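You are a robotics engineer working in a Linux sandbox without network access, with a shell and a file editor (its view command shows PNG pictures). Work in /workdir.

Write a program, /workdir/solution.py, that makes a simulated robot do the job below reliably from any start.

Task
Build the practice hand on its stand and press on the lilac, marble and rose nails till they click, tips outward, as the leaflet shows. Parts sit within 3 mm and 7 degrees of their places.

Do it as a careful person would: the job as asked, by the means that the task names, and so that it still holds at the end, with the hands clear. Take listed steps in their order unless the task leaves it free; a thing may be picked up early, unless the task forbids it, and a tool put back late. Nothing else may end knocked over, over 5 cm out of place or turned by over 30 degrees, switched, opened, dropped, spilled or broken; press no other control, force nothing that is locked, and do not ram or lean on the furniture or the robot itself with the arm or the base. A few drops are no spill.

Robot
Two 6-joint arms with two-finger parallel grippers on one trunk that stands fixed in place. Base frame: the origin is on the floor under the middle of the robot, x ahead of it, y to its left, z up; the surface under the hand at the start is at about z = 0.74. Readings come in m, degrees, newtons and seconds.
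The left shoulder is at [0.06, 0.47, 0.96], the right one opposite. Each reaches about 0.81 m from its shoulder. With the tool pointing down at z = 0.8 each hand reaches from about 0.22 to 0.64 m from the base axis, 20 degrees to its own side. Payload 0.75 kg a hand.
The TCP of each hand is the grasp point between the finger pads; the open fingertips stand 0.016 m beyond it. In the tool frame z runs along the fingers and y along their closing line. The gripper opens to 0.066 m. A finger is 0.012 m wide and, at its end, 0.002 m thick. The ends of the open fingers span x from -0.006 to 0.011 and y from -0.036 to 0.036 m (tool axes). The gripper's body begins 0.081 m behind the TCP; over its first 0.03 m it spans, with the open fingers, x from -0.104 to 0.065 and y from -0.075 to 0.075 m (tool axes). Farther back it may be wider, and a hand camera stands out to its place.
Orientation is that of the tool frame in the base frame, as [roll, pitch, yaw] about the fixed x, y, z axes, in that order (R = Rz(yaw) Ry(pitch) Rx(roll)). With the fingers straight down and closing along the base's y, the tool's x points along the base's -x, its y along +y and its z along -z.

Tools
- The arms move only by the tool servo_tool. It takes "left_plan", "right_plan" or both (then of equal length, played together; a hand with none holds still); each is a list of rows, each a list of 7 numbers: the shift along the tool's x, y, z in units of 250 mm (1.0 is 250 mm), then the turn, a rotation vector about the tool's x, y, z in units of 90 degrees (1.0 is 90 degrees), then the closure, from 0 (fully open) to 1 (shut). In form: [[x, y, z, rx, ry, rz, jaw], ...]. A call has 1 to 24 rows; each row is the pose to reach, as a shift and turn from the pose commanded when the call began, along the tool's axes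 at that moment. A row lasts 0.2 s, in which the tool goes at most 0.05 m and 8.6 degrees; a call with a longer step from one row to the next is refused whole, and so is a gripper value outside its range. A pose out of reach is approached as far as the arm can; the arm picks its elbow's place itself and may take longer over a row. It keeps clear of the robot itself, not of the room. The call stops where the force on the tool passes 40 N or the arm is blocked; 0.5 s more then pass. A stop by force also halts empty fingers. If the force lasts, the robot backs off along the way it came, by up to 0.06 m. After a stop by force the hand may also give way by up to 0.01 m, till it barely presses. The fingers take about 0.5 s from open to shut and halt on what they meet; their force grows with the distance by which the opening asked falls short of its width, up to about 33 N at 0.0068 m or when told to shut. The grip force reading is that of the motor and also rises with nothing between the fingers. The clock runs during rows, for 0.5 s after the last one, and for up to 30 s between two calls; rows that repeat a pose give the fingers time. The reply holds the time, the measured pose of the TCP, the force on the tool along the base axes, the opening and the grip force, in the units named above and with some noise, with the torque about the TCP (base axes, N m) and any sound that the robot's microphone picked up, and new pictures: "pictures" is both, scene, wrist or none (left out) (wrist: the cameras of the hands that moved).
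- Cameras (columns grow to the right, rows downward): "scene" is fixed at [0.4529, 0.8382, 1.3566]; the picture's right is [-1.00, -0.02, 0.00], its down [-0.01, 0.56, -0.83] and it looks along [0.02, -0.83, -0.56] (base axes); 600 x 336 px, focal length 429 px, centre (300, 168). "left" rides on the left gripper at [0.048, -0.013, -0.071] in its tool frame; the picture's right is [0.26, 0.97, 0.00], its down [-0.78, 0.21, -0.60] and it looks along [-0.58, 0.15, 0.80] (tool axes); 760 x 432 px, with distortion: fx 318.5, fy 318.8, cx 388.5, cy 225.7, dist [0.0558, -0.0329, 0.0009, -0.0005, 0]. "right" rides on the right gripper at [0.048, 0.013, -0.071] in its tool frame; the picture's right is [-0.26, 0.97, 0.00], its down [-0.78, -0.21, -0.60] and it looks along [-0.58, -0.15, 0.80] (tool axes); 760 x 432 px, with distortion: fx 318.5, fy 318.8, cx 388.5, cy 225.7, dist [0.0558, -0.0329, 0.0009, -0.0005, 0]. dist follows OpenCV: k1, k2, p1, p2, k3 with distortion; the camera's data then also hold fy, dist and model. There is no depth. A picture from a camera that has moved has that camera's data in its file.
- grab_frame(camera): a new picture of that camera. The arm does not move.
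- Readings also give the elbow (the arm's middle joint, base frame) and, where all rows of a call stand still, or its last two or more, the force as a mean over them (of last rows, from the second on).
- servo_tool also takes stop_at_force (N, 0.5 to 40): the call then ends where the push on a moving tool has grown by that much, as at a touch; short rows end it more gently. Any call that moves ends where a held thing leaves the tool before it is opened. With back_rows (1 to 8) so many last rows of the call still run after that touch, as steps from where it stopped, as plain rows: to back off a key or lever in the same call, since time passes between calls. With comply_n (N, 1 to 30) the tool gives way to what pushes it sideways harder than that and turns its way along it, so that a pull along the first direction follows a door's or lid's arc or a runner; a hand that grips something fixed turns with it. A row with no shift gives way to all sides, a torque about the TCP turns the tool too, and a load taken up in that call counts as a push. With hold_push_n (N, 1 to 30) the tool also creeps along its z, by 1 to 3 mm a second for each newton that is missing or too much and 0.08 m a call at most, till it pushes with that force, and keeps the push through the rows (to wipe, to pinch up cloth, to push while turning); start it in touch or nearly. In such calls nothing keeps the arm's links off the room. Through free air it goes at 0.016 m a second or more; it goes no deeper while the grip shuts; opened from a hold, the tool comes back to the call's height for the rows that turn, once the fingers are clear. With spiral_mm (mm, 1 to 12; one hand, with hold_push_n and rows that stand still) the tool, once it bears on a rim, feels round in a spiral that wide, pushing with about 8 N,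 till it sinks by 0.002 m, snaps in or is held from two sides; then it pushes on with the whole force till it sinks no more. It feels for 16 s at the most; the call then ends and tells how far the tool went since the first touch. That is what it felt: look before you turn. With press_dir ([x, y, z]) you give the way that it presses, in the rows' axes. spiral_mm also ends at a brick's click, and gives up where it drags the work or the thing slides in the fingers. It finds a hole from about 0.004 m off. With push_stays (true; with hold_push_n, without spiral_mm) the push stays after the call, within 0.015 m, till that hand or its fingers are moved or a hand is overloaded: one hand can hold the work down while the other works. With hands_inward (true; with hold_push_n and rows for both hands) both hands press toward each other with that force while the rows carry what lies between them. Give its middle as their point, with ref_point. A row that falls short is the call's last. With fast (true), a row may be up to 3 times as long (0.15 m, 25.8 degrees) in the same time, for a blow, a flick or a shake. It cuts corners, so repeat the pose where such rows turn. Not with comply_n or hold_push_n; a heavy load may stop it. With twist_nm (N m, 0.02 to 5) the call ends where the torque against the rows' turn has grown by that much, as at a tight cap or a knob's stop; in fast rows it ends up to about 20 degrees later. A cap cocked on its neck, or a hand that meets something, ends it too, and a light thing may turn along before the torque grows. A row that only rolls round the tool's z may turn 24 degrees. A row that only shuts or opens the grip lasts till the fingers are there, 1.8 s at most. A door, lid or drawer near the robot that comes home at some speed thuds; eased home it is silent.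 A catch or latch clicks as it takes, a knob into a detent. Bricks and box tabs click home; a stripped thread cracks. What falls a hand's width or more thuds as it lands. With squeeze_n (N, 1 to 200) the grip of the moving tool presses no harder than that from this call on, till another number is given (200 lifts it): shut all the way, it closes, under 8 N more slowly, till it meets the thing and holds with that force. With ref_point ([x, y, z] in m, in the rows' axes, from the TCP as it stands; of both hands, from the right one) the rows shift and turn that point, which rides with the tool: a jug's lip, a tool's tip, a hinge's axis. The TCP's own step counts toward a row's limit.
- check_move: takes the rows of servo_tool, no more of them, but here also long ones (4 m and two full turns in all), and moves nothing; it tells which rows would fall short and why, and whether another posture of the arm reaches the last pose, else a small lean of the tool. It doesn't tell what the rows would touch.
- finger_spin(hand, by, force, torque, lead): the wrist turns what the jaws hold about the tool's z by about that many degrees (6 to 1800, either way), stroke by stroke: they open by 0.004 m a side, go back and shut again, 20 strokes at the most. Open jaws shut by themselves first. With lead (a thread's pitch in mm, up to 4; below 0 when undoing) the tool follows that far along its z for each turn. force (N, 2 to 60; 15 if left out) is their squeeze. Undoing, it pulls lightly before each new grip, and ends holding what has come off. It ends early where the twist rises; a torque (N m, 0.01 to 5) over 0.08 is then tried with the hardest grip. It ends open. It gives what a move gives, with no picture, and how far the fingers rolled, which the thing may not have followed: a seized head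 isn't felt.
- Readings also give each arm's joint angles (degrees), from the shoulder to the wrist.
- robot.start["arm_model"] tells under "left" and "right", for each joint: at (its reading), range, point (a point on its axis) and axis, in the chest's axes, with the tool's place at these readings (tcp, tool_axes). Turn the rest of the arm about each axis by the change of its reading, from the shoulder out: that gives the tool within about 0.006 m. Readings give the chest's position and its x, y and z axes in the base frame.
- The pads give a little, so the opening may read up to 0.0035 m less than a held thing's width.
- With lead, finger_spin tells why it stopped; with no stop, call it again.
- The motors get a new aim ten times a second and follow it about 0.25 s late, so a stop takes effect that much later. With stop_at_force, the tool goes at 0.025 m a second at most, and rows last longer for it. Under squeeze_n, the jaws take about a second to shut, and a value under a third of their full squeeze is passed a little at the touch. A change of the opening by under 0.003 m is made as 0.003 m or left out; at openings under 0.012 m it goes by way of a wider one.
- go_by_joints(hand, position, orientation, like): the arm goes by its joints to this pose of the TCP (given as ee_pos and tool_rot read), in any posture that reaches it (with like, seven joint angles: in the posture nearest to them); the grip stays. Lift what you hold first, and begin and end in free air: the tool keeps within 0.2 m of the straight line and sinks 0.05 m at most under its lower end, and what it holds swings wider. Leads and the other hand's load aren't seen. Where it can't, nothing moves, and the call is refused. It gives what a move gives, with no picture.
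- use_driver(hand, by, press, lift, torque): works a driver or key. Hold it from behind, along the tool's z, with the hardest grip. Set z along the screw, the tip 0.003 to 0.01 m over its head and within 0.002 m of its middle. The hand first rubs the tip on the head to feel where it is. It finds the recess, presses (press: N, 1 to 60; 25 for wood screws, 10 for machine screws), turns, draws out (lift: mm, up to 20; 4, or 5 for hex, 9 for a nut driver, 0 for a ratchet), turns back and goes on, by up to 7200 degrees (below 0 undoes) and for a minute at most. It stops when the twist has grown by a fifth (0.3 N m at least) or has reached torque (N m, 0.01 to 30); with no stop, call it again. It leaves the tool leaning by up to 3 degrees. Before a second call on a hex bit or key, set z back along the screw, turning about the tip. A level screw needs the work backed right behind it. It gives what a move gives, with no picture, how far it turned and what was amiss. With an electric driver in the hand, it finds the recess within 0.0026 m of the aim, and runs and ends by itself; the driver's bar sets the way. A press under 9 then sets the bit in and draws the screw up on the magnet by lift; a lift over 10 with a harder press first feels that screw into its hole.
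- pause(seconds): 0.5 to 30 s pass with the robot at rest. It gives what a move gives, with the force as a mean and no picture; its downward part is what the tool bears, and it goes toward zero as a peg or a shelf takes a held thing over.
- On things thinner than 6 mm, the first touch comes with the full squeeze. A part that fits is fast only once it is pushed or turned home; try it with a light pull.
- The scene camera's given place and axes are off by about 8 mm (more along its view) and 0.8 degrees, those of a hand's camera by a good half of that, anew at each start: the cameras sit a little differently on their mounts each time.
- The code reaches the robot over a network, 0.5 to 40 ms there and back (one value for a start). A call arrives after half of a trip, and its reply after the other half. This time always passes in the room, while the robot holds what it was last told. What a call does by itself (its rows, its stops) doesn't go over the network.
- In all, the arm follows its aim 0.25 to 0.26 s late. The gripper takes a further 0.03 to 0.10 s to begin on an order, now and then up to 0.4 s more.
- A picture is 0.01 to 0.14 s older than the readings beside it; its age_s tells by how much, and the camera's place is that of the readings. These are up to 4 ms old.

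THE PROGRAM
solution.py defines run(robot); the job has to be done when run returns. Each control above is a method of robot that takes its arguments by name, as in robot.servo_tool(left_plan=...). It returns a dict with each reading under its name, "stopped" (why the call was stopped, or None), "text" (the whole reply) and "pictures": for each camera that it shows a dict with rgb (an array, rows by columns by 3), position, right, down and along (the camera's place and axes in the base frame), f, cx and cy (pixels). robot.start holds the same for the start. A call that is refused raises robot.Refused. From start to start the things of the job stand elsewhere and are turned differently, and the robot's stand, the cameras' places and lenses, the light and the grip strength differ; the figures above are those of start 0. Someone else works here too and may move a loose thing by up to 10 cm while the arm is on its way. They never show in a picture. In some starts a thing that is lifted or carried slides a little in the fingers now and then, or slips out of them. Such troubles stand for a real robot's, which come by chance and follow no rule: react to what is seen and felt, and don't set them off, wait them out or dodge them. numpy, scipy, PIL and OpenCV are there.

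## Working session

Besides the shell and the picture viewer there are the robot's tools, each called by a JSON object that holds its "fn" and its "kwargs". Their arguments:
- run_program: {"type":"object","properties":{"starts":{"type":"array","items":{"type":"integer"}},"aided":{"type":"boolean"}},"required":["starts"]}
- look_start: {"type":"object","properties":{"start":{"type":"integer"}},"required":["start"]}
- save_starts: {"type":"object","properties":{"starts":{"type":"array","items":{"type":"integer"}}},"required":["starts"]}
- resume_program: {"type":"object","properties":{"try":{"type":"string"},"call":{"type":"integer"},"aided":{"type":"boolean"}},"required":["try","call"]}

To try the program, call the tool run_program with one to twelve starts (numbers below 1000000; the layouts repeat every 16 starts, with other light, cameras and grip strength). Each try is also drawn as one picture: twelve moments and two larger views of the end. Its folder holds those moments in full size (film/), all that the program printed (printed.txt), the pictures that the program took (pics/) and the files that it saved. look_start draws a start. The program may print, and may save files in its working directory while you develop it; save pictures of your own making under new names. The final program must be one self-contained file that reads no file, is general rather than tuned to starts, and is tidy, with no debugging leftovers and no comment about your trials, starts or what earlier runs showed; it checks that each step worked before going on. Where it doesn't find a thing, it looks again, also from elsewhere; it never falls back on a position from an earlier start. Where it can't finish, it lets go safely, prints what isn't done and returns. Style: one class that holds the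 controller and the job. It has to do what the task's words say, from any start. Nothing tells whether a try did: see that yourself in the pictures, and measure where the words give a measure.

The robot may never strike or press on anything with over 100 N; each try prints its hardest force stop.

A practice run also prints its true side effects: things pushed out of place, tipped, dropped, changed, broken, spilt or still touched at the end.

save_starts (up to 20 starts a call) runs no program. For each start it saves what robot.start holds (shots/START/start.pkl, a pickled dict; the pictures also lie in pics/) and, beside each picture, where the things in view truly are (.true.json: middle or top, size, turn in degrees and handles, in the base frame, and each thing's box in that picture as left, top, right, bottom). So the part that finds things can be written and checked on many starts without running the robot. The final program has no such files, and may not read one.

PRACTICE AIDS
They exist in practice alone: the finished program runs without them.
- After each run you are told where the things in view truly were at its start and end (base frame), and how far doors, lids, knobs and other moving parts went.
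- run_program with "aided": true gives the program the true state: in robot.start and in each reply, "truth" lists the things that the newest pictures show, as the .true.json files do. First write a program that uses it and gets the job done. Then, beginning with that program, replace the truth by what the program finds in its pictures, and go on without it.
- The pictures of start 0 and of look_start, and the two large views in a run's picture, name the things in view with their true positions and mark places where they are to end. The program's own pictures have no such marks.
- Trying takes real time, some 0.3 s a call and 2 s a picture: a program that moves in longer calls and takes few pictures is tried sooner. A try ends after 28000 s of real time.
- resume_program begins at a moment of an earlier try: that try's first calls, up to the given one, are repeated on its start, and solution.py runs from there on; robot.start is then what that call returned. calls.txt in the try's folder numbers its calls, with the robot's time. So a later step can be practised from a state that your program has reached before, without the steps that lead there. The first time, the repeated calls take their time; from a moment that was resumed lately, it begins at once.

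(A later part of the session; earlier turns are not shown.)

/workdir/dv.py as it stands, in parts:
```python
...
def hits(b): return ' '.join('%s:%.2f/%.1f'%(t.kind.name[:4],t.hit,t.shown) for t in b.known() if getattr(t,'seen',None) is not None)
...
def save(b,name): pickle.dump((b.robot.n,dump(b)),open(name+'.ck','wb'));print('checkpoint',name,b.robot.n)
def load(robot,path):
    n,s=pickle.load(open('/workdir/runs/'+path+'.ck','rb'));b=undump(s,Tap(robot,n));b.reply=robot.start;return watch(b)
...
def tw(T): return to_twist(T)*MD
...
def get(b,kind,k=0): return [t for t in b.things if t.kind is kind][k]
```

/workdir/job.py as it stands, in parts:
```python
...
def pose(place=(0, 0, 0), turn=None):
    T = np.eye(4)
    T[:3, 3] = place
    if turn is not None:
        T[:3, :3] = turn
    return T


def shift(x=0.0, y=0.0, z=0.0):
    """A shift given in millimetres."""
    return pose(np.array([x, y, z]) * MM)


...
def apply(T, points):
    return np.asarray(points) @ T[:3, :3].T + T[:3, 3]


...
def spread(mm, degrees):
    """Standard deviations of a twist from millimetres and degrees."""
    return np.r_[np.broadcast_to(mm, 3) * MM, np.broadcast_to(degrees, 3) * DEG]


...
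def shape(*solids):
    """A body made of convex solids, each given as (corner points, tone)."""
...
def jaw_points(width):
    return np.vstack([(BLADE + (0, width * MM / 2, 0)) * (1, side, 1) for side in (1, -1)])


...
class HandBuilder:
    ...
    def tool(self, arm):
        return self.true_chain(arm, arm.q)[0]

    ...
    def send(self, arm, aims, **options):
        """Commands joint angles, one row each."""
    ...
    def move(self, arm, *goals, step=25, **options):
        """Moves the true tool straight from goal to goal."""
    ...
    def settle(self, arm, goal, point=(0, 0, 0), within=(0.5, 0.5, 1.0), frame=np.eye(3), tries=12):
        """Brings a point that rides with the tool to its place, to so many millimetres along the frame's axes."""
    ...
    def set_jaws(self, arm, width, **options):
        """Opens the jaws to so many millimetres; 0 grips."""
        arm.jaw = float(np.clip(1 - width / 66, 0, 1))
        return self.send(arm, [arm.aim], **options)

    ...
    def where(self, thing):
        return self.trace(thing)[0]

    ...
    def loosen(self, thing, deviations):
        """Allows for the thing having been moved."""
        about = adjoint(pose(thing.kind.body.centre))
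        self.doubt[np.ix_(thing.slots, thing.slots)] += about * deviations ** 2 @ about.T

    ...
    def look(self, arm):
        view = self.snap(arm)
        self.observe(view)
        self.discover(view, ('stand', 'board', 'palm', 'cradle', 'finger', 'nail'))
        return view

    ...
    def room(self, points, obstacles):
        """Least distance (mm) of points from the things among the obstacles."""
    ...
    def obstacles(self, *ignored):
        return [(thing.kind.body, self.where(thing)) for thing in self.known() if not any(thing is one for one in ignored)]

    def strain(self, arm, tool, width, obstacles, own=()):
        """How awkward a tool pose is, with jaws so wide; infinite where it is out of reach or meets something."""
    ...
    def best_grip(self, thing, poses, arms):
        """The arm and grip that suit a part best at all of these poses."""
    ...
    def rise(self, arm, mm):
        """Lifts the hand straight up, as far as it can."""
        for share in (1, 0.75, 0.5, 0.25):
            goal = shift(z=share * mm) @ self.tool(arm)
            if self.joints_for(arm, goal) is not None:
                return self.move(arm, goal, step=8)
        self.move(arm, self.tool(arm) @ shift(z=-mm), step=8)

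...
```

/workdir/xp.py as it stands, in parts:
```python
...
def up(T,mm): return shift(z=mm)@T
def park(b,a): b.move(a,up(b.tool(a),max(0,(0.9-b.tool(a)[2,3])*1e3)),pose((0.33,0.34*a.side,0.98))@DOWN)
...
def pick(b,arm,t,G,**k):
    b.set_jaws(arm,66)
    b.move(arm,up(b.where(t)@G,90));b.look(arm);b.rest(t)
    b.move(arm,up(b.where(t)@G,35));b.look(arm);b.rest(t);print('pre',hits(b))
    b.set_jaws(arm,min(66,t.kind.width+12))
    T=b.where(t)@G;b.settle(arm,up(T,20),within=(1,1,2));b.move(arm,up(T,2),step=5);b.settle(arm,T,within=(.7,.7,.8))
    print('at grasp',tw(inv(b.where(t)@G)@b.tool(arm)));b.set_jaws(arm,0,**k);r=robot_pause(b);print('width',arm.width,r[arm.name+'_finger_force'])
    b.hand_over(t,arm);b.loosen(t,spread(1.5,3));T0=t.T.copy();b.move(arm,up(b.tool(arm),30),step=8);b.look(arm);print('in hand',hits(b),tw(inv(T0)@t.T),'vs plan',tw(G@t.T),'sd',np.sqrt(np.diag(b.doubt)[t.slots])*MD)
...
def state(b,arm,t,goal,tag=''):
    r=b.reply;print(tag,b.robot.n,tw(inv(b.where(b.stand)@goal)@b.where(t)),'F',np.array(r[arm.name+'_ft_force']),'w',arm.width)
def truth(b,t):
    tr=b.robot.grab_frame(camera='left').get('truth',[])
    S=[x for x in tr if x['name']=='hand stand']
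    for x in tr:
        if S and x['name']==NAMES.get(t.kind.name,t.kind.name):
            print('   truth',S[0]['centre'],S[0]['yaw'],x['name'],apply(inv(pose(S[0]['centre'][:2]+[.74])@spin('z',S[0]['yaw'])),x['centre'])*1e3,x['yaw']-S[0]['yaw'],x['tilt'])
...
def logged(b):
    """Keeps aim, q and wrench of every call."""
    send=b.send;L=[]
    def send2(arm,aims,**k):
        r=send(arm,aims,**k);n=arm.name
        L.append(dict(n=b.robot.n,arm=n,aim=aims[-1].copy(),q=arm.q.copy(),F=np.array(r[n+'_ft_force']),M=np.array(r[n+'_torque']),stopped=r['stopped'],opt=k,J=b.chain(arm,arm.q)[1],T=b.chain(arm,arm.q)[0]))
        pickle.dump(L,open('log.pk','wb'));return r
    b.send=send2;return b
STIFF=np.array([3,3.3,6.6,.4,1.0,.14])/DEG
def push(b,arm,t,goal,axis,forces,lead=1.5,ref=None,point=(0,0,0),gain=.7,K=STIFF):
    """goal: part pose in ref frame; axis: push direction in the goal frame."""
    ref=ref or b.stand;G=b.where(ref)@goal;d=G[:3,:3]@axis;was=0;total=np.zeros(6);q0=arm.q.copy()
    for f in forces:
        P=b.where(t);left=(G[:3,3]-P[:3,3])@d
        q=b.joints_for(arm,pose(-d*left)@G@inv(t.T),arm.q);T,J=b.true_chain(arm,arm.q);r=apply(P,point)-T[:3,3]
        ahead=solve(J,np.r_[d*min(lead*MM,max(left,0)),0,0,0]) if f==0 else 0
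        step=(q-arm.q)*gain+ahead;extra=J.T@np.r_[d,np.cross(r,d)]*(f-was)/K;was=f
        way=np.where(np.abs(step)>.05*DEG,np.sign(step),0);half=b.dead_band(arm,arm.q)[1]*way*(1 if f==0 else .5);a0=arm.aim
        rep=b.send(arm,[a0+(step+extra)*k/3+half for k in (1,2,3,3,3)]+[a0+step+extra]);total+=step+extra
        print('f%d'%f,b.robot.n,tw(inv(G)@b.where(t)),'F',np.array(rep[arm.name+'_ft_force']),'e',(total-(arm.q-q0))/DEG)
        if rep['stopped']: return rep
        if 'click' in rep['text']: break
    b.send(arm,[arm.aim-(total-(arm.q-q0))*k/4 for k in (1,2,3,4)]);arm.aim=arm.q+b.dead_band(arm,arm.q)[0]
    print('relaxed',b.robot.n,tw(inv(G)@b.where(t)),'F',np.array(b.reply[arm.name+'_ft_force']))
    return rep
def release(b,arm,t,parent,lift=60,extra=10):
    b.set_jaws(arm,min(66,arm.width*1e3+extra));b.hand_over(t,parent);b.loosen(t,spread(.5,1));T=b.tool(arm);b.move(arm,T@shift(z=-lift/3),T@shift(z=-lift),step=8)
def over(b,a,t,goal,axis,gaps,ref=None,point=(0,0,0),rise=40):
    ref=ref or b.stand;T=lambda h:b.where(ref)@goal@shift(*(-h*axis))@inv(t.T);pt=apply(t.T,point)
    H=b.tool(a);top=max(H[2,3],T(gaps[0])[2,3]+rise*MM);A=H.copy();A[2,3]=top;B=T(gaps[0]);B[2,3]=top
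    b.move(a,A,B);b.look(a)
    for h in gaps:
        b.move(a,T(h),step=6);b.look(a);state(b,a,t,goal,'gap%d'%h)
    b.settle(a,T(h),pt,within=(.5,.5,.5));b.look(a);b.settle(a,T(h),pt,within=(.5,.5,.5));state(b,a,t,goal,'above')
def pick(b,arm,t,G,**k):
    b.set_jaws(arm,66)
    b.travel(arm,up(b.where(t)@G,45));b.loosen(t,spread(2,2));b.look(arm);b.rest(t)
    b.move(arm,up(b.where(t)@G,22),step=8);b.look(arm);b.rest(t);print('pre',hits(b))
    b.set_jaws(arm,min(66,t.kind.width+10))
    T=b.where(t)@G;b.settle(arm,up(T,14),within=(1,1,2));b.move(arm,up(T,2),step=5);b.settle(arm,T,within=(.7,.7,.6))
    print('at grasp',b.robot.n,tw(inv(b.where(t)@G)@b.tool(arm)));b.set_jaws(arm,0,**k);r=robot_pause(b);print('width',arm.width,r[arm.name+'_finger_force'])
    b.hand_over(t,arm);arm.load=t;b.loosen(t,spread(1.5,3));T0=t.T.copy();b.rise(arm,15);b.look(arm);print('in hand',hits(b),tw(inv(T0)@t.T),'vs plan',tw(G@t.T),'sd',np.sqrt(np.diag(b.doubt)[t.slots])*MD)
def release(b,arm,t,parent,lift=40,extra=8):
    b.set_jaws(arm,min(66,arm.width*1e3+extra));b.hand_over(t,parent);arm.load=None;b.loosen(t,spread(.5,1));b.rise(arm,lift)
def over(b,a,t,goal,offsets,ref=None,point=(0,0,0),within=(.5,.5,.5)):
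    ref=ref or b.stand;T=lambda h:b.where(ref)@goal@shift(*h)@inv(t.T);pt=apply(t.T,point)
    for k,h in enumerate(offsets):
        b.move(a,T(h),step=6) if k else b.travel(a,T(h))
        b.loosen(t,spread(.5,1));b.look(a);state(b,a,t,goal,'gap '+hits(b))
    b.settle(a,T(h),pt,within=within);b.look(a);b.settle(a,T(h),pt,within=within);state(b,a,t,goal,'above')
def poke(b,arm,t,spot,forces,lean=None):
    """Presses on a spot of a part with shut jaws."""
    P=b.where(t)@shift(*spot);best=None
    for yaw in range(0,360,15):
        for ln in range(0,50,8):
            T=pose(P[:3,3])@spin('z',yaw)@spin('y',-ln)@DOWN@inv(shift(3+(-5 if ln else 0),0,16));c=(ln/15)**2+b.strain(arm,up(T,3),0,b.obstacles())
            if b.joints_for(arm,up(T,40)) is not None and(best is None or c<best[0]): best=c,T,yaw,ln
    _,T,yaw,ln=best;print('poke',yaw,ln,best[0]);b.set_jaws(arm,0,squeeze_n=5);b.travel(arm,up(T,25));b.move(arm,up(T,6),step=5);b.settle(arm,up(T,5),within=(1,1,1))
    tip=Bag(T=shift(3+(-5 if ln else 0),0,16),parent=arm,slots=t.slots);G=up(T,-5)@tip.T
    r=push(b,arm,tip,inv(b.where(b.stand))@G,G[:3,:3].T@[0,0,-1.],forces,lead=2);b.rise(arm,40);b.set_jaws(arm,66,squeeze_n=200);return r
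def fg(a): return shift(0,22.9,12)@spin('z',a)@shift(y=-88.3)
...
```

{"fn": "resume_program", "kwargs": {"try": "023_start15", "call": 183, "aided": true}}

```text
start 15: the program ran to its end; ended at 404 s after 50 calls; force stops 1, the hardest at 40 N; side effects: hand middle is still touched; picture: runs/024_start15/film.png
truly, at the start (base frame, m): hand stand middle [0.479, 0.081, 0.759], turned -93.0 degrees; purple cradle bar middle [0.37, 0.303, 0.756], turned -90.0 degrees; practice palm middle [0.482, 0.302, 0.758], turned -90.0 degrees; long practice finger middle [0.482, -0.09, 0.754], turned -90.0 degrees; practice thumb middle [0.496, -0.13, 0.755], turned -90.0 degrees; medium practice finger middle [0.487, -0.17, 0.754], turned -90.0 degrees; short practice finger middle [0.588, -0.223, 0.748], turned -57.0 degrees; medium practice finger middle [0.487, -0.25, 0.754], turned -90.0 degrees; marble nail middle [0.372, -0.09, 0.76], turned -90.0 degrees; lilac nail middle [0.372, -0.13, 0.76], turned -90.0 degrees; rose nail middle [0.372, -0.17, 0.76], turned -90.0 degrees; marble nail middle [0.372, -0.21, 0.76], turned -90.0 degrees; lilac nail middle [0.372, -0.25, 0.76], turned -90.0 degrees; finger board middle [0.445, -0.17, 0.749], turned -90.0 degrees; palm board middle [0.448, 0.303, 0.743], turned -90.0 degrees; leaflet middle [0.752, 0.121, 0.873], turned -82.0 degrees
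truly, at the end (base frame, m): hand stand middle [0.488, 0.082, 0.759], turned -93.0 degrees; purple cradle bar middle [0.422, 0.095, 0.76], turned -93.0 degrees; practice palm middle [0.515, 0.084, 0.778], turned -93.0 degrees; long practice finger middle [0.417, 0.08, 0.78], turned -86.0 degrees; practice thumb middle [0.496, -0.13, 0.755], turned -90.0 degrees; medium practice finger middle [0.487, -0.17, 0.754], turned -90.0 degrees; short practice finger middle [0.588, -0.223, 0.748], turned -57.0 degrees; medium practice finger middle [0.487, -0.25, 0.754], turned -90.0 degrees; marble nail middle [0.372, -0.09, 0.76], turned -90.0 degrees; lilac nail middle [0.372, -0.13, 0.76], turned -90.0 degrees; rose nail middle [0.372, -0.17, 0.76], turned -90.0 degrees; marble nail middle [0.372, -0.21, 0.76], turned -90.0 degrees; lilac nail middle [0.372, -0.25, 0.76], turned -90.0 degrees; palm board middle [0.448, 0.303, 0.743], turned -90.0 degrees; finger board middle [0.445, -0.17, 0.749], turned -90.0 degrees; leaflet middle [0.752, 0.121, 0.873], turned -82.0 degrees
:0.83/1.0 medi:0.84/0.3 thum:0.84/0.6 lila:0.85/0.3
at grasp 198 [ 0.1  0.3 -0.4  0.4 -1.  -0. ]
width 0.015 32.7
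in hand fing:0.87/0.1 long:0.82/0.6 medi:0.85/0.3 thum:0.84/0.5 [-0.   0.1 -1.3 -1.5 -1.2  0. ] vs plan [ 0.2  0.8 -0.6 -0.4 -1.6 -0.2] sd [0.2 0.4 0.7 1.1 1.4 0.3]
checkpoint held 202
gap stan:0.82/0.2 crad:0.73/0.8 long:0.84/0.6 204 [-6.3  1.8 39.4 -0.   0.7  0. ] F [ 2.   7.  -1.4] w 0.015
gap stan:0.84/0.2 crad:0.68/0.8 long:0.81/0.6 206 [-7.9 10.1 31.8  0.5  1.  -0.6] F [-3.2 -9.   0.6] w 0.015
gap stan:0.84/0.2 crad:0.71/0.8 long:0.81/0.6 208 [-9.3 10.3 23.2 -0.2  0.4  0.4] F [ 2.8  8.2 -0.1] w 0.015
above 213 [-6.6  9.2 24.   0.1 -0.3 -0.1] F [-0.8 -3.  -0.4] w 0.015
checkpoint above 213
f0 214 [ -1.  -16.9  -0.5  -0.1  -0.2   0.1] F [ 0.5 -0.5  0.7] e [-0.1 -0.2  0.4 -0.2 -0.1  0.2]
f0 215 [ -1.  -14.8  -0.5   0.1   0.    0.1] F [-0.3  3.4  0. ] e [-0.2 -0.2  0.3  0.1  0.  -0.1]
f0 216 [  1.1 -11.3   0.6   0.   -0.1   0. ] F [ 1.9  5.9 -0.9] e [-0.1  0.  -0.2  0.1  0.1 -0.1]
f0 217 [ 1.1 -7.1 -0.3 -0.   0.  -0.1] F [ 0.6 -1.3 -1.3] e [ 0.  -0.  -0.1  0.   0.1 -0.1]
f0 218 [ 0.4 -3.8  0.2 -0.1 -0.1  0. ] F [-1.5 -1.  -1.1] e [ 0.1 -0.1  0.1 -0.1 -0.   0.2]
f0 219 [-0.1 -1.1  0.4 -0.   0.1 -0.1] F [-1.3 -3.4 -1.2] e [ 0.   0.1 -0.1 -0.1  0.1 -0. ]
f0 220 [-0.5 -0.7  3.  -0.1  0.1 -0.2] F [ -4.3 -12.6   1.3] e [-0.   0.2  0.3 -0.3 -0.4 -0. ]
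f0 221 [-0.7  0.2 -0.6  0.4 -0.   0.1] F [0.4 3.8 1.4] e [-0.1 -0.   0.1  0.2 -0.  -0.3]
f0 222 [ 0.5 -0.1 -0.4 -0.1 -0.  -0. ] F [ 2.1  4.2 -0.4] e [-0.1  0.1  0.  -0.  -0.1 -0.2]
relaxed 223 [ 0.2 -0.2 -0.4 -0.2  0.  -0. ] F [ 0.  -0.2 -1. ]
seen 224 [ 0.4 -0.5 -0.8 -0.1 -0.7 -0.1] F [-0.3  0.1 -0.6] w 0.0152
   truth [0.48, 0.081, 0.759] -93.0 long practice finger [  4.7 -69.9  35. ] 7.0 1
checkpoint in 225
f2 226 [ 0.5  0.2 -0.7  0.5 -0.3  0.1] F [ 1.3  6.6 -0.4] e [-0.4 -0.  -0.5  0.   0.3 -0.5]
f4 227 [ 0.7  0.3  0.9  0.2 -0.6  0.1] F [-6.1 -8.  -1.8] e [-0.8 -0.1 -0.2 -0.6 -0.3 -0.1]
f6 228 [-0.1  0.4 -0.3  0.4 -0.  -0. ] F [-2.8  9.5 -0.7] e [-1.3 -0.2 -0.5 -0.9  0.  -0.6]
f8 229 [ 0.2  3.4  3.   0.5 -0.1  0.1] F [-10.2  -5.7  -0.6] e [-1.4 -0.2 -0.2 -1.4 -0.1 -0.4]
f10 230 [ 1.1  8.1  6.1  1.  -0.3  0.3] F [-11.8 -11.5  -0.9] e [-1.6  0.  -0.2 -1.3 -0.2  0. ]
relaxed 231 [ 1.4  7.6  4.6  0.9 -0.2  0.1] F [-0.8 -0.9 -0.8]
seen 232 [ 1.2 -0.6  3.7  0.5  0.5  0.2] F [-2.8 -6.1 -0.5] w 0.015
   truth [0.488, 0.082, 0.759] -93.0 long practice finger [  5.7 -70.8  40. ] 7.0 2
checkpoint pressed 233
```

```bash
cd /workdir; cut -c1-200 runs/024*/printed.txt | head -12; ls runs/024*/s*.pkl | tr '\n' ' '
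```

```text
-32 9.818634870511811
pre stan:0.86/0.1 fing:0.87/0.2 palm:0.78/0.2 long:0.83/1.0 medi:0.84/0.3 thum:0.84/0.6 lila:0.85/0.3
at grasp 198 [ 0.1  0.3 -0.4  0.4 -1.  -0. ]
width 0.015 32.7
in hand fing:0.87/0.1 long:0.82/0.6 medi:0.85/0.3 thum:0.84/0.5 [-0.   0.1 -1.3 -1.5 -1.2  0. ] vs plan [ 0.2  0.8 -0.6 -0.4 -1.6 -0.2] sd [0.2 0.4 0.7 1.1 1.4 0.3]
checkpoint held 202
gap stan:0.82/0.2 crad:0.73/0.8 long:0.84/0.6 204 [-6.3  1.8 39.4 -0.   0.7  0. ] F [ 2.   7.  -1.4] w 0.015
gap stan:0.84/0.2 crad:0.68/0.8 long:0.81/0.6 206 [-7.9 10.1 31.8  0.5  1.  -0.6] F [-3.2 -9.   0.6] w 0.015
gap stan:0.84/0.2 crad:0.71/0.8 long:0.81/0.6 208 [-9.3 10.3 23.2 -0.2  0.4  0.4] F [ 2.8  8.2 -0.1] w 0.015
above 213 [-6.6  9.2 24.   0.1 -0.3 -0.1] F [-0.8 -3.  -0.4] w 0.015
checkpoint above 213
f0 214 [ -1.  -16.9  -0.5  -0.1  -0.2   0.1] F [ 0.5 -0.5  0.7] e [-0.1 -0.2  0.4 -0.2 -0.1  0.2]
runs/024_start15/s0187.pkl runs/024_start15/s0189.pkl runs/024_start15/s0202.pkl runs/024_start15/s0204.pkl runs/024_start15/s0206.pkl runs/024_start15/s0208.pkl runs/024_start15/s0211.pkl runs/024_start15/s0224.pkl runs/024_start15/s0232.pkl 
```

```bash
cd /workdir; ls -la v/ | head -40; ls runs/002_start3/pics | head -30; grep -l -i leaf runs/*/printed.txt | head
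```

```text
total 9856
drwxr-xr-x 2 agent agent    4096 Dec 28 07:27 .
drwxr-xr-x 9 agent agent    4096 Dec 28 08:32 ..
-rw-r--r-- 1 agent agent 2095553 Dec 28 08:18 a.png
-rw-r--r-- 1 agent agent  342477 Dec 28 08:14 b.png
-rw-r--r-- 1 agent agent 2710523 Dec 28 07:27 c.png
-rw-r--r-- 1 agent agent 2489001 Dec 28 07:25 scenes0.png
-rw-r--r-- 1 agent agent 2437465 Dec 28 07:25 scenes1.png
000_left.json
000_left.png
000_right.json
000_right.png
000_scene.json
000_scene.png
002_right.json
002_right.png
004_left.json
004_left.png
006_left.json
006_left.png
009_left.json
009_left.png
011_left.json
011_left.png
015_left.json
015_left.png
017_left.json
017_left.png
020_left.json
020_left.png
022_left.json
022_left.png
024_right.json
024_right.png
026_right.json
026_right.png
runs/002_start3/printed.txt
```

```bash
cd /workdir; python - <<'EOF'
import cv2,glob,numpy as np
F=sorted(glob.glob('runs/002_start3/pics/0*_[lr]*.png'));print([f[-14:] for f in F])
ims=[cv2.resize(cv2.imread(f)[::-1,::-1],(253,144),interpolation=cv2.INTER_AREA) for f in F]
for f,i in zip(F,ims): cv2.putText(i,f.split('/')[-1][:5],(2,12),0,.45,(0,255,255),1)
while len(ims)%4: ims.append(ims[0]*0)
cv2.imwrite('v/a.png',np.vstack([np.hstack(ims[i:i+4]) for i in range(0,len(ims),4)]))
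EOF
```

```text
['s/000_left.png', '/000_right.png', '/002_right.png', 's/004_left.png', 's/006_left.png', 's/009_left.png', 's/011_left.png', 's/015_left.png', 's/017_left.png', 's/020_left.png', 's/022_left.png', '/024_right.png', '/026_right.png']
```

View /workdir/v/a.png

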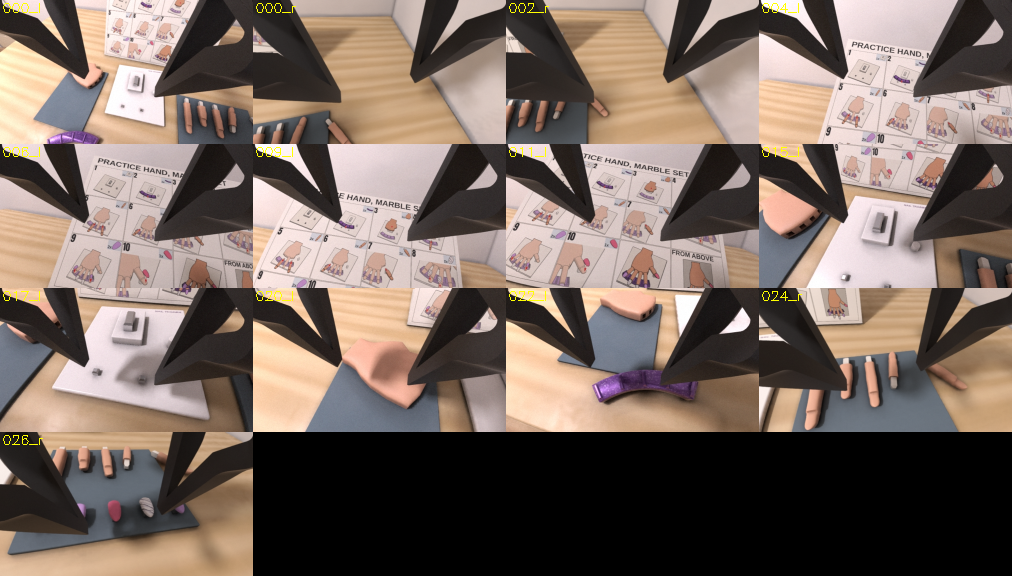

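```bash
cd /workdir; python - <<'EOF'
import cv2,numpy as np
a=cv2.imread('runs/002_start3/pics/009_left.png')[::-1,::-1][130:432,60:680];b=cv2.imread('runs/002_start3/pics/011_left.png')[::-1,::-1][215:432,60:680]
cv2.imwrite('v/a.png',cv2.resize(np.vstack([a,b]),None,fx=1.9,fy=1.9,interpolation=cv2.INTER_CUBIC))
EOF
```

```text
(no output)
```

View /workdir/v/a.png

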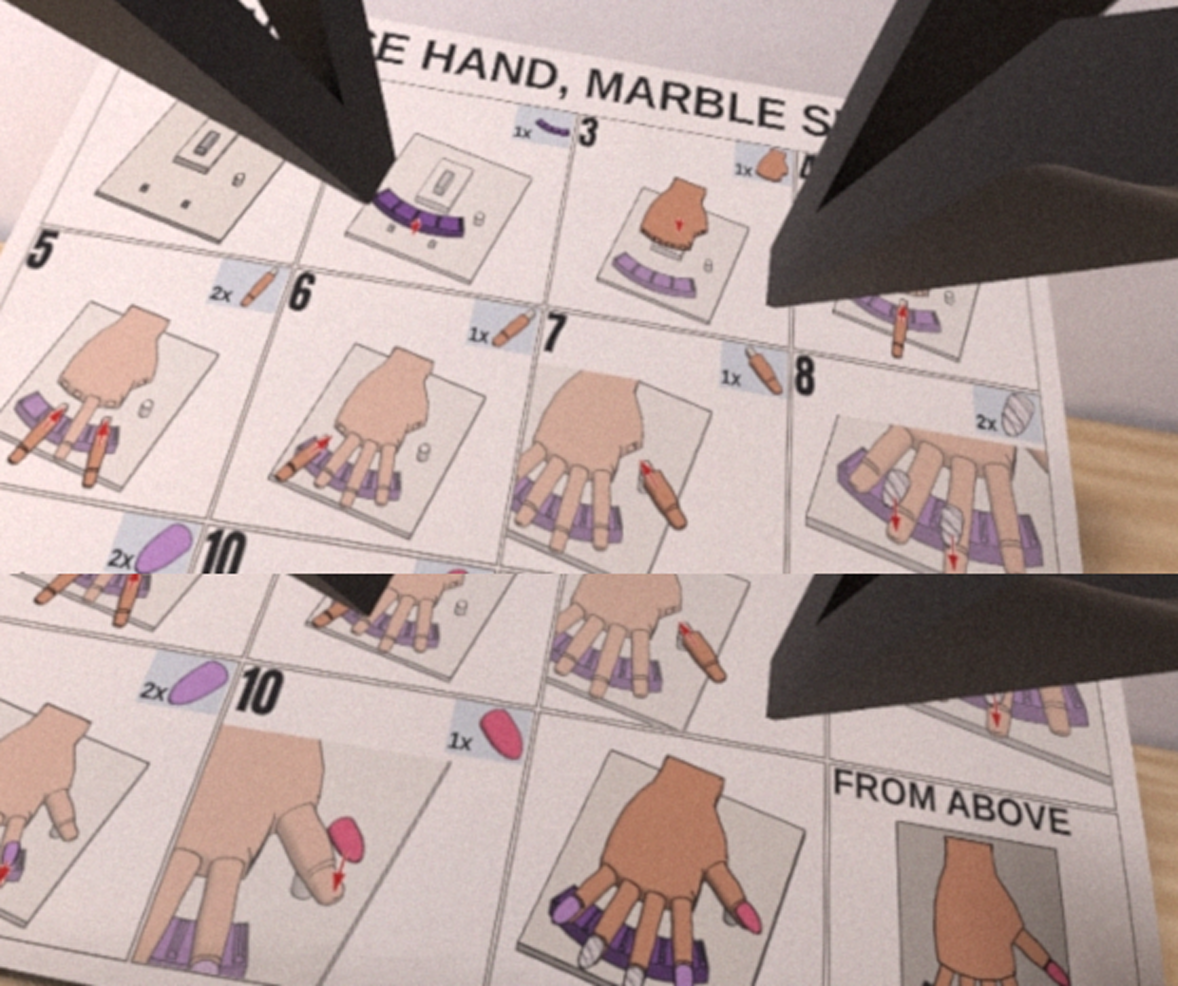

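```bash
cd /workdir; python - <<'EOF'
s=open('xp.py').read()
s=s.replace("gain=.7,K=STIFF):","gain=.7,K=STIFF,keep=False):").replace("    b.send(arm,[arm.aim-(total","    if keep: return total-(arm.q-q0)\n    b.send(arm,[arm.aim-(total")
s=s.replace("def poke(b,arm,t,spot,forces,lean=None):","def poke(b,arm,t,spot,forces,keep=False):").replace("3+(-5 if ln else 0)","3+(5 if ln else 0)").replace("forces,lead=2);b.rise(arm,40)","forces,lead=2,keep=keep)\n    if keep: return r\n    b.rise(arm,40)")
open('xp.py','w').write(s)
EOF
cat > solution.py <<'EOF'
import sys; sys.path.insert(0,'/workdir')
from xp import *
def run(robot):
    b=logged(load(robot,'024_start15/in'));t=get(b,LONG);palm=get(b,PALM);goal=fg(7);a=b.right;l=b.left
    e=poke(b,l,b.stand,(-68,70,10),[0,0,0,8,16,24],keep=True)
    r=push(b,a,t,goal,Y,[3,6,9,12,15,18,21],lead=3,ref=palm,gain=1);truth(b,t)
    b.send(l,[l.aim-e*k/4 for k in (1,2,3,4)]);b.rise(l,40);b.park(l)
    T=b.tool(a);d=b.where(t)[:3,1];b.move(a,pose(-d*.006)@T,step=2);truth(b,t);b.move(a,T,step=2);truth(b,t)
EOF
```

```text
(no output)
```

{"fn": "resume_program", "kwargs": {"try": "024_start15", "call": 225, "aided": true}}

```text
start 15: the program ran to its end; ended at 444 s after 27 calls; force stops 0; side effects: hand middle is still touched; picture: runs/025_start15/film.png
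truly, at the start (base frame, m): hand stand middle [0.479, 0.081, 0.759], turned -93.0 degrees; purple cradle bar middle [0.37, 0.303, 0.756], turned -90.0 degrees; practice palm middle [0.482, 0.302, 0.758], turned -90.0 degrees; long practice finger middle [0.482, -0.09, 0.754], turned -90.0 degrees; practice thumb middle [0.496, -0.13, 0.755], turned -90.0 degrees; medium practice finger middle [0.487, -0.17, 0.754], turned -90.0 degrees; short practice finger middle [0.588, -0.223, 0.748], turned -57.0 degrees; medium practice finger middle [0.487, -0.25, 0.754], turned -90.0 degrees; marble nail middle [0.372, -0.09, 0.76], turned -90.0 degrees; lilac nail middle [0.372, -0.13, 0.76], turned -90.0 degrees; rose nail middle [0.372, -0.17, 0.76], turned -90.0 degrees; marble nail middle [0.372, -0.21, 0.76], turned -90.0 degrees; lilac nail middle [0.372, -0.25, 0.76], turned -90.0 degrees; finger board middle [0.445, -0.17, 0.749], turned -90.0 degrees; palm board middle [0.448, 0.303, 0.743], turned -90.0 degrees; leaflet middle [0.752, 0.121, 0.873], turned -82.0 degrees
truly, at the end (base frame, m): hand stand middle [0.481, 0.081, 0.759], turned -93.0 degrees; purple cradle bar middle [0.416, 0.095, 0.76], turned -93.0 degrees; practice palm middle [0.508, 0.084, 0.777], turned -94.0 degrees; long practice finger middle [0.41, 0.081, 0.776], turned -86.0 degrees; practice thumb middle [0.496, -0.13, 0.755], turned -90.0 degrees; medium practice finger middle [0.487, -0.17, 0.754], turned -90.0 degrees; short practice finger middle [0.588, -0.223, 0.748], turned -57.0 degrees; medium practice finger middle [0.487, -0.25, 0.754], turned -90.0 degrees; marble nail middle [0.372, -0.09, 0.76], turned -90.0 degrees; lilac nail middle [0.372, -0.13, 0.76], turned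 -90.0 degrees; rose nail middle [0.372, -0.17, 0.76], turned -90.0 degrees; marble nail middle [0.372, -0.21, 0.76], turned -90.0 degrees; lilac nail middle [0.372, -0.25, 0.76], turned -90.0 degrees; palm board middle [0.448, 0.303, 0.743], turned -90.0 degrees; finger board middle [0.445, -0.17, 0.749], turned -90.0 degrees; leaflet middle [0.752, 0.121, 0.873], turned -82.0 degrees
poke 0 16 1.364333358495525
f0 230 [-2.7 -0.6 -8.8  0.1  0.  -0.4] F [-1.4  2.3 -1.1] e [-0.   0.   0.2 -0.2 -0.1 -0.3]
f0 231 [-2.4 -0.9 -6.9  0.3 -0.2  0. ] F [-2.5  1.1 -1.8] e [-0.   0.1 -0.1 -0.2  0.4 -0.2]
f0 232 [-2.6 -0.3 -7.9 -0.1  0.1 -0.1] F [-2.6  2.5 -0.3] e [-0.   0.3  0.3 -0.3 -0.3 -0.2]
f8 233 [ 1.  -1.2 -5.8  0.1  0.4 -0.4] F [ 5.1 -4.2 10.9] e [-0.2  1.6  0.4 -0.   0.1 -0.6]
f16 234 [ 1.  -1.2 -5.8  0.1  0.6 -0.2] F [-7.7  5.6 17.7] e [-0.2  3.   0.9  0.  -0.  -0.4]
f24 235 [ 0.9 -1.2 -5.8  0.1  0.5 -0.2] F [-5.3  1.3 28.2] e [-0.3  4.4  1.3  0.2 -0.  -0.3]
f3 236 [ 0.6  0.6 -0.7  0.9 -0.1  0.1] F [ 0.3 13.4  1.3] e [-0.6 -0.1 -0.6  0.1  0.5 -0.9]
f6 237 [ 0.6  1.   3.4 -0.  -0.4  0.2] F [ -9.7 -10.5  -0.5] e [-1.1  0.1 -0.5 -1.1 -0.2 -0.2]
f9 238 [-0.3  1.   2.8  0.3  0.1 -0.3] F [-16.7 -16.5   1.5] e [-1.8  0.1 -0.4 -1.9 -0.6 -0.7]
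f12 239 [-0.3  1.1  1.5  0.7 -0.4  0.4] F [-19.2  -9.9   1.7] e [-2.5  0.1 -0.7 -2.1 -0.6 -0.8]
f15 240 [-0.9  1.5  1.2  0.7 -0.3  0.2] F [-25.8 -14.8   1.8] e [-3.2 -0.1 -0.6 -2.4 -0.7 -1. ]
f18 241 [-2.   1.9  1.5  0.9 -0.2  0.6] F [-21.1   1.7   2.2] e [-4.  -0.2 -0.8 -2.5 -0.5 -1.2]
f21 242 [-0.9  2.6  3.7  0.9 -0.8  0.7] F [-27.5 -12.3   0.8] e [-4.8 -0.2 -0.7 -2.6 -0.9 -0.7]
relaxed 243 [ 0.7  2.5 -0.4  1.2 -1.2  0.9] F [ 5.1 14.5 -2. ]
   truth [0.481, 0.081, 0.759] -93.0 long practice finger [  4.7 -69.9  35. ] 7.0 0
   truth [0.481, 0.081, 0.759] -93.0 long practice finger [  5.9 -74.8  35. ] 7.0 0
   truth [0.481, 0.081, 0.759] -93.0 long practice finger [  3.7 -70.9  36. ] 7.0 0
```

```bash
cd /workdir; cat > solution.py <<'EOF'
import sys; sys.path.insert(0,'/workdir')
from xp import *
def run(robot):
    b=logged(load(robot,'024_start15/in'));f=get(b,LONG);palm=get(b,PALM);a=b.right
    release(b,a,f,palm,35,extra=6);b.set_jaws(a,66);b.look(a);print('finger',tw(inv(fg(7))@f.T),hits(b));truth(b,f)
    t=get(b,MARBLE);goal=shift(0,-84.5+6.5,3.5)
    g=b.best_grip(t,[b.where(t),b.where(f)@goal],b.arms);print(g.lean,g.cost);a=g.arm
    pick(b,a,t,g.T);save(b,'held');over(b,a,t,goal,[(0,-2,18),(0,-1,7)],ref=f,within=(.5,.5,.7));save(b,'above')
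    r=push(b,a,t,goal,Z,[0]*5+[2,4,6,8,10,13,16,20],lead=2,ref=f);b.loosen(t,spread(1,2));b.look(a);state(b,a,t,palm.T@f.T@goal,'seen');truth(b,t);truth(b,f);save(b,'pressed')
EOF
```

```text
(no output)
```

{"fn": "resume_program", "kwargs": {"try": "024_start15", "call": 225, "aided": true}}

```text
start 15: the program ran to its end; ended at 470 s after 50 calls; force stops 0; side effects: hand nail middle is still touched; hand palm does not stay where it was left; hand middle does not stay where it was left; picture: runs/026_start15/film.png
truly, at the start (base frame, m): hand stand middle [0.479, 0.081, 0.759], turned -93.0 degrees; purple cradle bar middle [0.37, 0.303, 0.756], turned -90.0 degrees; practice palm middle [0.482, 0.302, 0.758], turned -90.0 degrees; long practice finger middle [0.482, -0.09, 0.754], turned -90.0 degrees; practice thumb middle [0.496, -0.13, 0.755], turned -90.0 degrees; medium practice finger middle [0.487, -0.17, 0.754], turned -90.0 degrees; short practice finger middle [0.588, -0.223, 0.748], turned -57.0 degrees; medium practice finger middle [0.487, -0.25, 0.754], turned -90.0 degrees; marble nail middle [0.372, -0.09, 0.76], turned -90.0 degrees; lilac nail middle [0.372, -0.13, 0.76], turned -90.0 degrees; rose nail middle [0.372, -0.17, 0.76], turned -90.0 degrees; marble nail middle [0.372, -0.21, 0.76], turned -90.0 degrees; lilac nail middle [0.372, -0.25, 0.76], turned -90.0 degrees; finger board middle [0.445, -0.17, 0.749], turned -90.0 degrees; palm board middle [0.448, 0.303, 0.743], turned -90.0 degrees; leaflet middle [0.752, 0.121, 0.873], turned -82.0 degrees
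truly, at the end (base frame, m): hand stand middle [0.481, 0.081, 0.759], turned -93.0 degrees; purple cradle bar middle [0.416, 0.095, 0.76], turned -93.0 degrees; practice palm middle [0.472, 0.091, 0.837], turned -92.0 degrees; long practice finger middle [0.395, 0.086, 0.777], turned -86.0 degrees; practice thumb middle [0.496, -0.13, 0.755], turned -90.0 degrees; medium practice finger middle [0.487, -0.17, 0.754], turned -90.0 degrees; short practice finger middle [0.588, -0.223, 0.748], turned -57.0 degrees; medium practice finger middle [0.487, -0.25, 0.754], turned -90.0 degrees; marble nail middle [0.372, -0.09, 0.76], turned -90.0 degrees; lilac nail middle [0.372, -0.13, 0.76], turned -90.0 degrees; rose nail middle [0.372, -0.17, 0.76], turned -90.0 degrees; marble nail middle [0.359, 0.074, 0.751], turned -72.0 degrees; lilac nail middle [0.372, -0.25, 0.76], turned -90.0 degrees; palm board middle [0.448, 0.303, 0.743], turned -90.0 degrees; finger board middle [0.445, -0.17, 0.749], turned -90.0 degrees; leaflet middle [0.752, 0.121, 0.873], turned -82.0 degrees
r [ 0.5 -0.6 -0.2  0.3 -1.  -0. ] stan:0.87/0.3 crad:0.80/0.8 palm:0.74/0.2 long:0.81/0.8
   truth [0.48, 0.081, 0.759] -93.0 long practice finger [  4.7 -69.9  35. ] 7.0 0
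-32 5.519980679969837
pre fing:0.86/0.3 medi:0.77/0.1 thum:0.85/0.1 marb:0.82/1.0 marb:0.81/0.4 lila:0.86/0.5 rose:0.80/0.7
at grasp 246 [ 0.   0.2 -0.7  0.1 -0.6  0.2]
width 0.0123 32.7
in hand fing:0.84/0.2 marb:0.60/0.6 marb:0.76/0.8 lila:0.85/0.7 lila:0.82/0.8 rose:0.82/0.5 [ 0.6 -0.1  0.3 -0.3 -0.2  0.1] vs plan [-0.   1.5  0.2  0.6 -0.1  0.2] sd [0.3 0.3 0.9 2.9 2.9 1.1]
checkpoint held 250
gap stan:0.84/0.2 crad:0.75/0.8 long:0.84/0.4 marb:0.52/0.6 252 [  7.4 -39.1  58.2   0.8  -0.3   7.5] F [ 0.7  4.4 -0.4] w 0.0123
gap stan:0.82/0.2 crad:0.74/0.7 long:0.85/0.4 marb:0.61/0.6 254 [  9.  -37.4  43.7   0.4  -0.6   7. ] F [ 3.1  8.6 -0.7] w 0.0123
above 260 [ 10.4 -38.   42.3   0.5  -0.7   6.8] F [ 2.4  4.  -1.9] w 0.0123
checkpoint above 260
f0 261 [ 0.5  0.5  8.6  0.1  0.1 -0.2] F [-2.5 -7.3 -0.2] e [ 0.   0.3 -0.1  0.2 -0.2 -0.1]
f0 262 [-1.3 -1.1  5.3 -0.1  0.2  0.1] F [-2.  -6.3  0.3] e [-0.1  0.1  0.1 -0.1 -0.1 -0.1]
f0 263 [-2.1 -0.6  7.  -0.1  0.3  0.1] F [ -3.8 -12.9   0. ] e [-0.1  0.2  0.7 -0.3 -0.5  0.3]
f0 264 [-2.   0.6  5.8  0.1  0.4  0.2] F [ 0.  -1.  -0.2] e [-0.1  0.2  0.8 -0.3 -0.2  0.3]
f0 265 [ 1.2 -0.6 -1.4  0.3 -0.5  0. ] F [-1.3 -4.   2.5] e [-0.2 -0.2  0.4  0.3 -0.  -0.1]
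f2 266 [ 0.4 -0.8 -3.  -0.4  0.1  0.1] F [ 3.  13.8  3.7] e [-0.1  0.4  0.   0.3  0.6 -0. ]
f4 267 [ 0.7 -0.6 -1.2 -0.4  0.1 -0.2] F [-1.6 -5.2  4.5] e [-0.1  1.   0.   0.4  0.4  0.1]
f6 268 [ 0.6 -0.7 -2.1 -0.6  0.3 -0.4] F [-0.4 -3.4  5.6] e [ 0.   1.4  0.1  0.4  0.4 -0.1]
f8 269 [ 0.2 -1.5 -5.4 -0.6  0.  -0.1] F [-1.8 -4.   7. ] e [0.  1.5 0.3 0.5 0.5 0.1]
f10 270 [  1.8  -5.4 -13.4  -1.2  -0.6  -0.2] F [-0.9  0.6  5.8] e [-0.1  1.4  0.2  0.2  0.3  0.2]
f13 271 [  2.3  -8.4 -23.3  -1.5  -0.7  -0.3] F [-0.2  6.7  3.9] e [-0.4  1.3  0.   0.   0.2 -0.1]
   [272] stopped in row 6 (right hand): the held thing left the tool; the commanded pose is now the measured one
f16 272 [ -1.5  -9.7 -26.9  -1.1  -0.2   0.3] F [-1.9  0.7  2.7] e [-1.   1.8 -0.2  0.2  0.4 -0.2]
seen 273 [ -2.  -11.1 -26.7  -1.1  -0.3   0.6] F [-1.6  1.   0.9] w 0.0
   truth [0.481, 0.081, 0.759] -93.0 marble nail [176.5 -99.9  20. ] 3.0 0
   truth [0.481, 0.081, 0.759] -93.0 marble nail [  13.4 -121.5   11. ] 21.0 43
   truth [0.481, 0.081, 0.759] -93.0 long practice finger [ -0.5 -86.1  37. ] 7.0 40
checkpoint pressed 275
```

```bash
cd /workdir; cut -c1-200 runs/026*/printed.txt | head -14; ls runs/026*/s*.pkl | tr '\n' ' '
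```

```text
finger [ 0.5 -0.6 -0.2  0.3 -1.  -0. ] stan:0.87/0.3 crad:0.80/0.8 palm:0.74/0.2 long:0.81/0.8
   truth [0.48, 0.081, 0.759] -93.0 long practice finger [  4.7 -69.9  35. ] 7.0 0
-32 5.519980679969837
pre fing:0.86/0.3 medi:0.77/0.1 thum:0.85/0.1 marb:0.82/1.0 marb:0.81/0.4 lila:0.86/0.5 rose:0.80/0.7
at grasp 246 [ 0.   0.2 -0.7  0.1 -0.6  0.2]
width 0.0123 32.7
in hand fing:0.84/0.2 marb:0.60/0.6 marb:0.76/0.8 lila:0.85/0.7 lila:0.82/0.8 rose:0.82/0.5 [ 0.6 -0.1  0.3 -0.3 -0.2  0.1] vs plan [-0.   1.5  0.2  0.6 -0.1  0.2] sd [0.3 0.3 0.9 2.9 2.9 1.1]
checkpoint held 250
gap stan:0.84/0.2 crad:0.75/0.8 long:0.84/0.4 marb:0.52/0.6 252 [  7.4 -39.1  58.2   0.8  -0.3   7.5] F [ 0.7  4.4 -0.4] w 0.0123
gap stan:0.82/0.2 crad:0.74/0.7 long:0.85/0.4 marb:0.61/0.6 254 [  9.  -37.4  43.7   0.4  -0.6   7. ] F [ 3.1  8.6 -0.7] w 0.0123
above 260 [ 10.4 -38.   42.3   0.5  -0.7   6.8] F [ 2.4  4.  -1.9] w 0.0123
checkpoint above 260
f0 261 [ 0.5  0.5  8.6  0.1  0.1 -0.2] F [-2.5 -7.3 -0.2] e [ 0.   0.3 -0.1  0.2 -0.2 -0.1]
f0 262 [-1.3 -1.1  5.3 -0.1  0.2  0.1] F [-2.  -6.3  0.3] e [-0.1  0.1  0.1 -0.1 -0.1 -0.1]
runs/026_start15/s0229.pkl runs/026_start15/s0233.pkl runs/026_start15/s0235.pkl runs/026_start15/s0250.pkl runs/026_start15/s0252.pkl runs/026_start15/s0254.pkl runs/026_start15/s0260.pkl runs/026_start15/s0273.pkl 
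```

```bash
cd /workdir; cat >> xp.py <<'EOF'
HAND=shape((box((-104,65),(-75,75),(-81,-200)),DARK),(np.vstack([jaw_points(20)*1e3,box((-33,63),(-40,40),(-81,))]),DARK))
EOF
python - <<'EOF'
s=open('/workdir/xp.py').read()
s=s.replace("c=(ln/15)**2+b.strain(arm,up(T,3),0,b.obstacles())","O=b.tool(b.left if arm is b.right else b.right);c=(ln/15)**2+b.strain(arm,up(T,3),0,b.obstacles()+[(HAND,O)])+max(0,40-min(b.room(apply(up(T,h),np.vstack([HOUSING,HOUSING-[0,0,.08]])),[(HAND,O)]) for h in (0,25)))")
open('/workdir/xp.py','w').write(s)
EOF
cat > solution.py <<'EOF'
import sys; sys.path.insert(0,'/workdir')
from xp import *
def run(robot):
    b=logged(load(robot,'026_start15/above'));f=get(b,LONG);palm=get(b,PALM);a=b.right;l=b.left
    t=get(b,MARBLE);goal=shift(0,-84.5+6.5,3.5)
    e=poke(b,l,palm,(0,-15,25),[0,0,0,8,16,22],keep=True);b.e=e;b.loosen(b.stand,spread((1,1,0),(0,0,.5)));b.look(a);print(hits(b))
    T=b.where(f)@up(goal,2)@inv(t.T);b.settle(a,T,t.T[:3,3]);save(b,'holding')
    r=push(b,a,t,goal,Z,[0]*2+[2,4,6,8,10,12,14,17,20],lead=1.5,ref=f,gain=.5);b.loosen(t,spread(1,2));b.look(a);truth(b,t);truth(b,f);save(b,'pressed')
EOF
```

```text
(no output)
```

{"fn": "resume_program", "kwargs": {"try": "026_start15", "call": 260, "aided": true}}

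```text
start 15: the program ran to its end; ended at 513 s after 38 calls; force stops 0; side effects: hand palm is still touched; hand nail middle is still touched; picture: runs/027_start15/film.png
truly, at the start (base frame, m): hand stand middle [0.479, 0.081, 0.759], turned -93.0 degrees; purple cradle bar middle [0.37, 0.303, 0.756], turned -90.0 degrees; practice palm middle [0.482, 0.302, 0.758], turned -90.0 degrees; long practice finger middle [0.482, -0.09, 0.754], turned -90.0 degrees; practice thumb middle [0.496, -0.13, 0.755], turned -90.0 degrees; medium practice finger middle [0.487, -0.17, 0.754], turned -90.0 degrees; short practice finger middle [0.588, -0.223, 0.748], turned -57.0 degrees; medium practice finger middle [0.487, -0.25, 0.754], turned -90.0 degrees; marble nail middle [0.372, -0.09, 0.76], turned -90.0 degrees; lilac nail middle [0.372, -0.13, 0.76], turned -90.0 degrees; rose nail middle [0.372, -0.17, 0.76], turned -90.0 degrees; marble nail middle [0.372, -0.21, 0.76], turned -90.0 degrees; lilac nail middle [0.372, -0.25, 0.76], turned -90.0 degrees; finger board middle [0.445, -0.17, 0.749], turned -90.0 degrees; palm board middle [0.448, 0.303, 0.743], turned -90.0 degrees; leaflet middle [0.752, 0.121, 0.873], turned -82.0 degrees
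truly, at the end (base frame, m): hand stand middle [0.48, 0.081, 0.759], turned -93.0 degrees; purple cradle bar middle [0.415, 0.095, 0.76], turned -93.0 degrees; practice palm middle [0.507, 0.084, 0.776], turned -93.0 degrees; long practice finger middle [0.41, 0.081, 0.775], turned -86.0 degrees; practice thumb middle [0.496, -0.13, 0.755], turned -90.0 degrees; medium practice finger middle [0.487, -0.17, 0.754], turned -90.0 degrees; short practice finger middle [0.588, -0.223, 0.748], turned -57.0 degrees; medium practice finger middle [0.487, -0.25, 0.754], turned -90.0 degrees; marble nail middle [0.372, -0.09, 0.76], turned -90.0 degrees; lilac nail middle [0.372, -0.13, 0.76], turned -90.0 degrees; rose nail middle [0.372, -0.17, 0.76], turned -90.0 degrees; marble nail middle [0.363, 0.078, 0.78], turned -86.0 degrees; lilac nail middle [0.372, -0.25, 0.76], turned -90.0 degrees; palm board middle [0.448, 0.303, 0.743], turned -90.0 degrees; leaflet middle [0.752, 0.121, 0.873], turned -82.0 degrees; finger board middle [0.445, -0.17, 0.749], turned -90.0 degrees
poke 0 8 0.8945485193236524
f0 265 [-0.5  0.6 -6.8  0.   0.   0.1] F [-7.1  7.4 -1.2] e [-0.   0.  -0.4 -0.   0.4  0. ]
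f0 266 [-2.1 -1.5 -6.5  0.4 -0.2 -0.3] F [ 6.9 -6.4  1. ] e [-0.   0.  -0.1 -0.1  0.4 -0.3]
f0 267 [-1.2 -0.4 -6.5  0.1 -0.1  0.1] F [-9.   7.9 -1.3] e [-0.   0.2 -0.1 -0.1  0.3 -0.1]
f8 268 [-0.6 -0.8 -6.5  0.2  0.  -0. ] F [0.5 0.1 8.4] e [-0.   1.6  0.3  0.   0.4 -0.1]
f16 269 [-0.6 -0.8 -6.4  0.2  0.  -0. ] F [-4.6  3.2 14.7] e [-0.   3.   0.6  0.1  0.6 -0.1]
f22 270 [-0.7 -0.7 -6.4  0.2  0.   0. ] F [ 3.4 -3.  22.7] e [-0.1  4.1  0.8  0.2  0.8 -0. ]
stan:0.81/0.2 crad:0.78/0.7 long:0.85/0.4 marb:0.64/0.6
checkpoint holding 283
f0 284 [-0.6 -0.7  0.9  0.3 -0.2  0.3] F [-1.2 12.5  3.8] e [-0.2 -0.1  0.2  0.4 -0.2  0. ]
f0 285 [-1.3 -0.4  2.9 -0.1  0.3 -0.1] F [-1.4  6.2  0.3] e [-0.2  0.   0.6  0.  -0.5  0.1]
f2 286 [-0.1 -0.5  0.9 -0.1  0.1  0.3] F [-5.7 -7.3  4.2] e [-0.1  0.6 -0.   0.5  0.2  0.2]
f4 287 [-0.1 -0.4  0.9 -0.3  0.1 -0.3] F [-2.7  0.6  5.7] e [-0.1  0.7  0.7  0.7 -0.3  0.2]
f6 288 [ 0.4 -0.9  0.8 -0.7  0.3 -0.3] F [ -5.6 -11.9   6. ] e [ 0.   1.4  0.5  0.6 -0.1  0.2]
f8 289 [-0.2 -0.5  0.2 -0.4  0.2 -0.1] F [-1.5  7.2 11. ] e [ 0.   1.6  0.7  1.  -0.   0.3]
f10 290 [ 0.5 -0.6  0.3 -0.3  0.2 -0.4] F [-1.9  2.9 10.8] e [ 0.   2.1  0.6  1.4 -0.  -0.1]
f12 291 [ 0.3 -0.5 -0.  -0.3  0.2 -0.2] F [-3.7 -7.5 13.4] e [0.1 2.6 0.6 1.8 0.2 0. ]
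f14 292 [-0.2 -0.5 -0.2 -0.5  0.1 -0.4] F [-3.6 -0.3 18.7] e [ 0.1  2.7  1.4  1.8 -0.3  0.2]
   [293] heard: snap
f17 293 [-0.1 -1.  -1.1 -0.8  0.4 -0.6] F [-4.7 -8.6 18.9] e [ 0.2  3.3  1.4  2.  -0.1  0. ]
f20 294 [-0.1 -1.1 -1.4 -0.5  0.5 -0.3] F [-3.4 -7.7 24.4] e [ 0.2  4.1  1.1  2.5  0.4 -0.2]
relaxed 295 [-0.7 -1.2 -0.5 -0.2  0.5 -0.1] F [-1.5 12.7  3.1]
   truth [0.48, 0.081, 0.759] -93.0 marble nail [176.4 -98.9  20. ] 3.0 0
   truth [0.48, 0.081, 0.759] -93.0 marble nail [   9.1 -116.7   40. ] 7.0 3
   truth [0.48, 0.081, 0.759] -93.0 long practice finger [  3.7 -69.9  35. ] 7.0 1
checkpoint pressed 298
```

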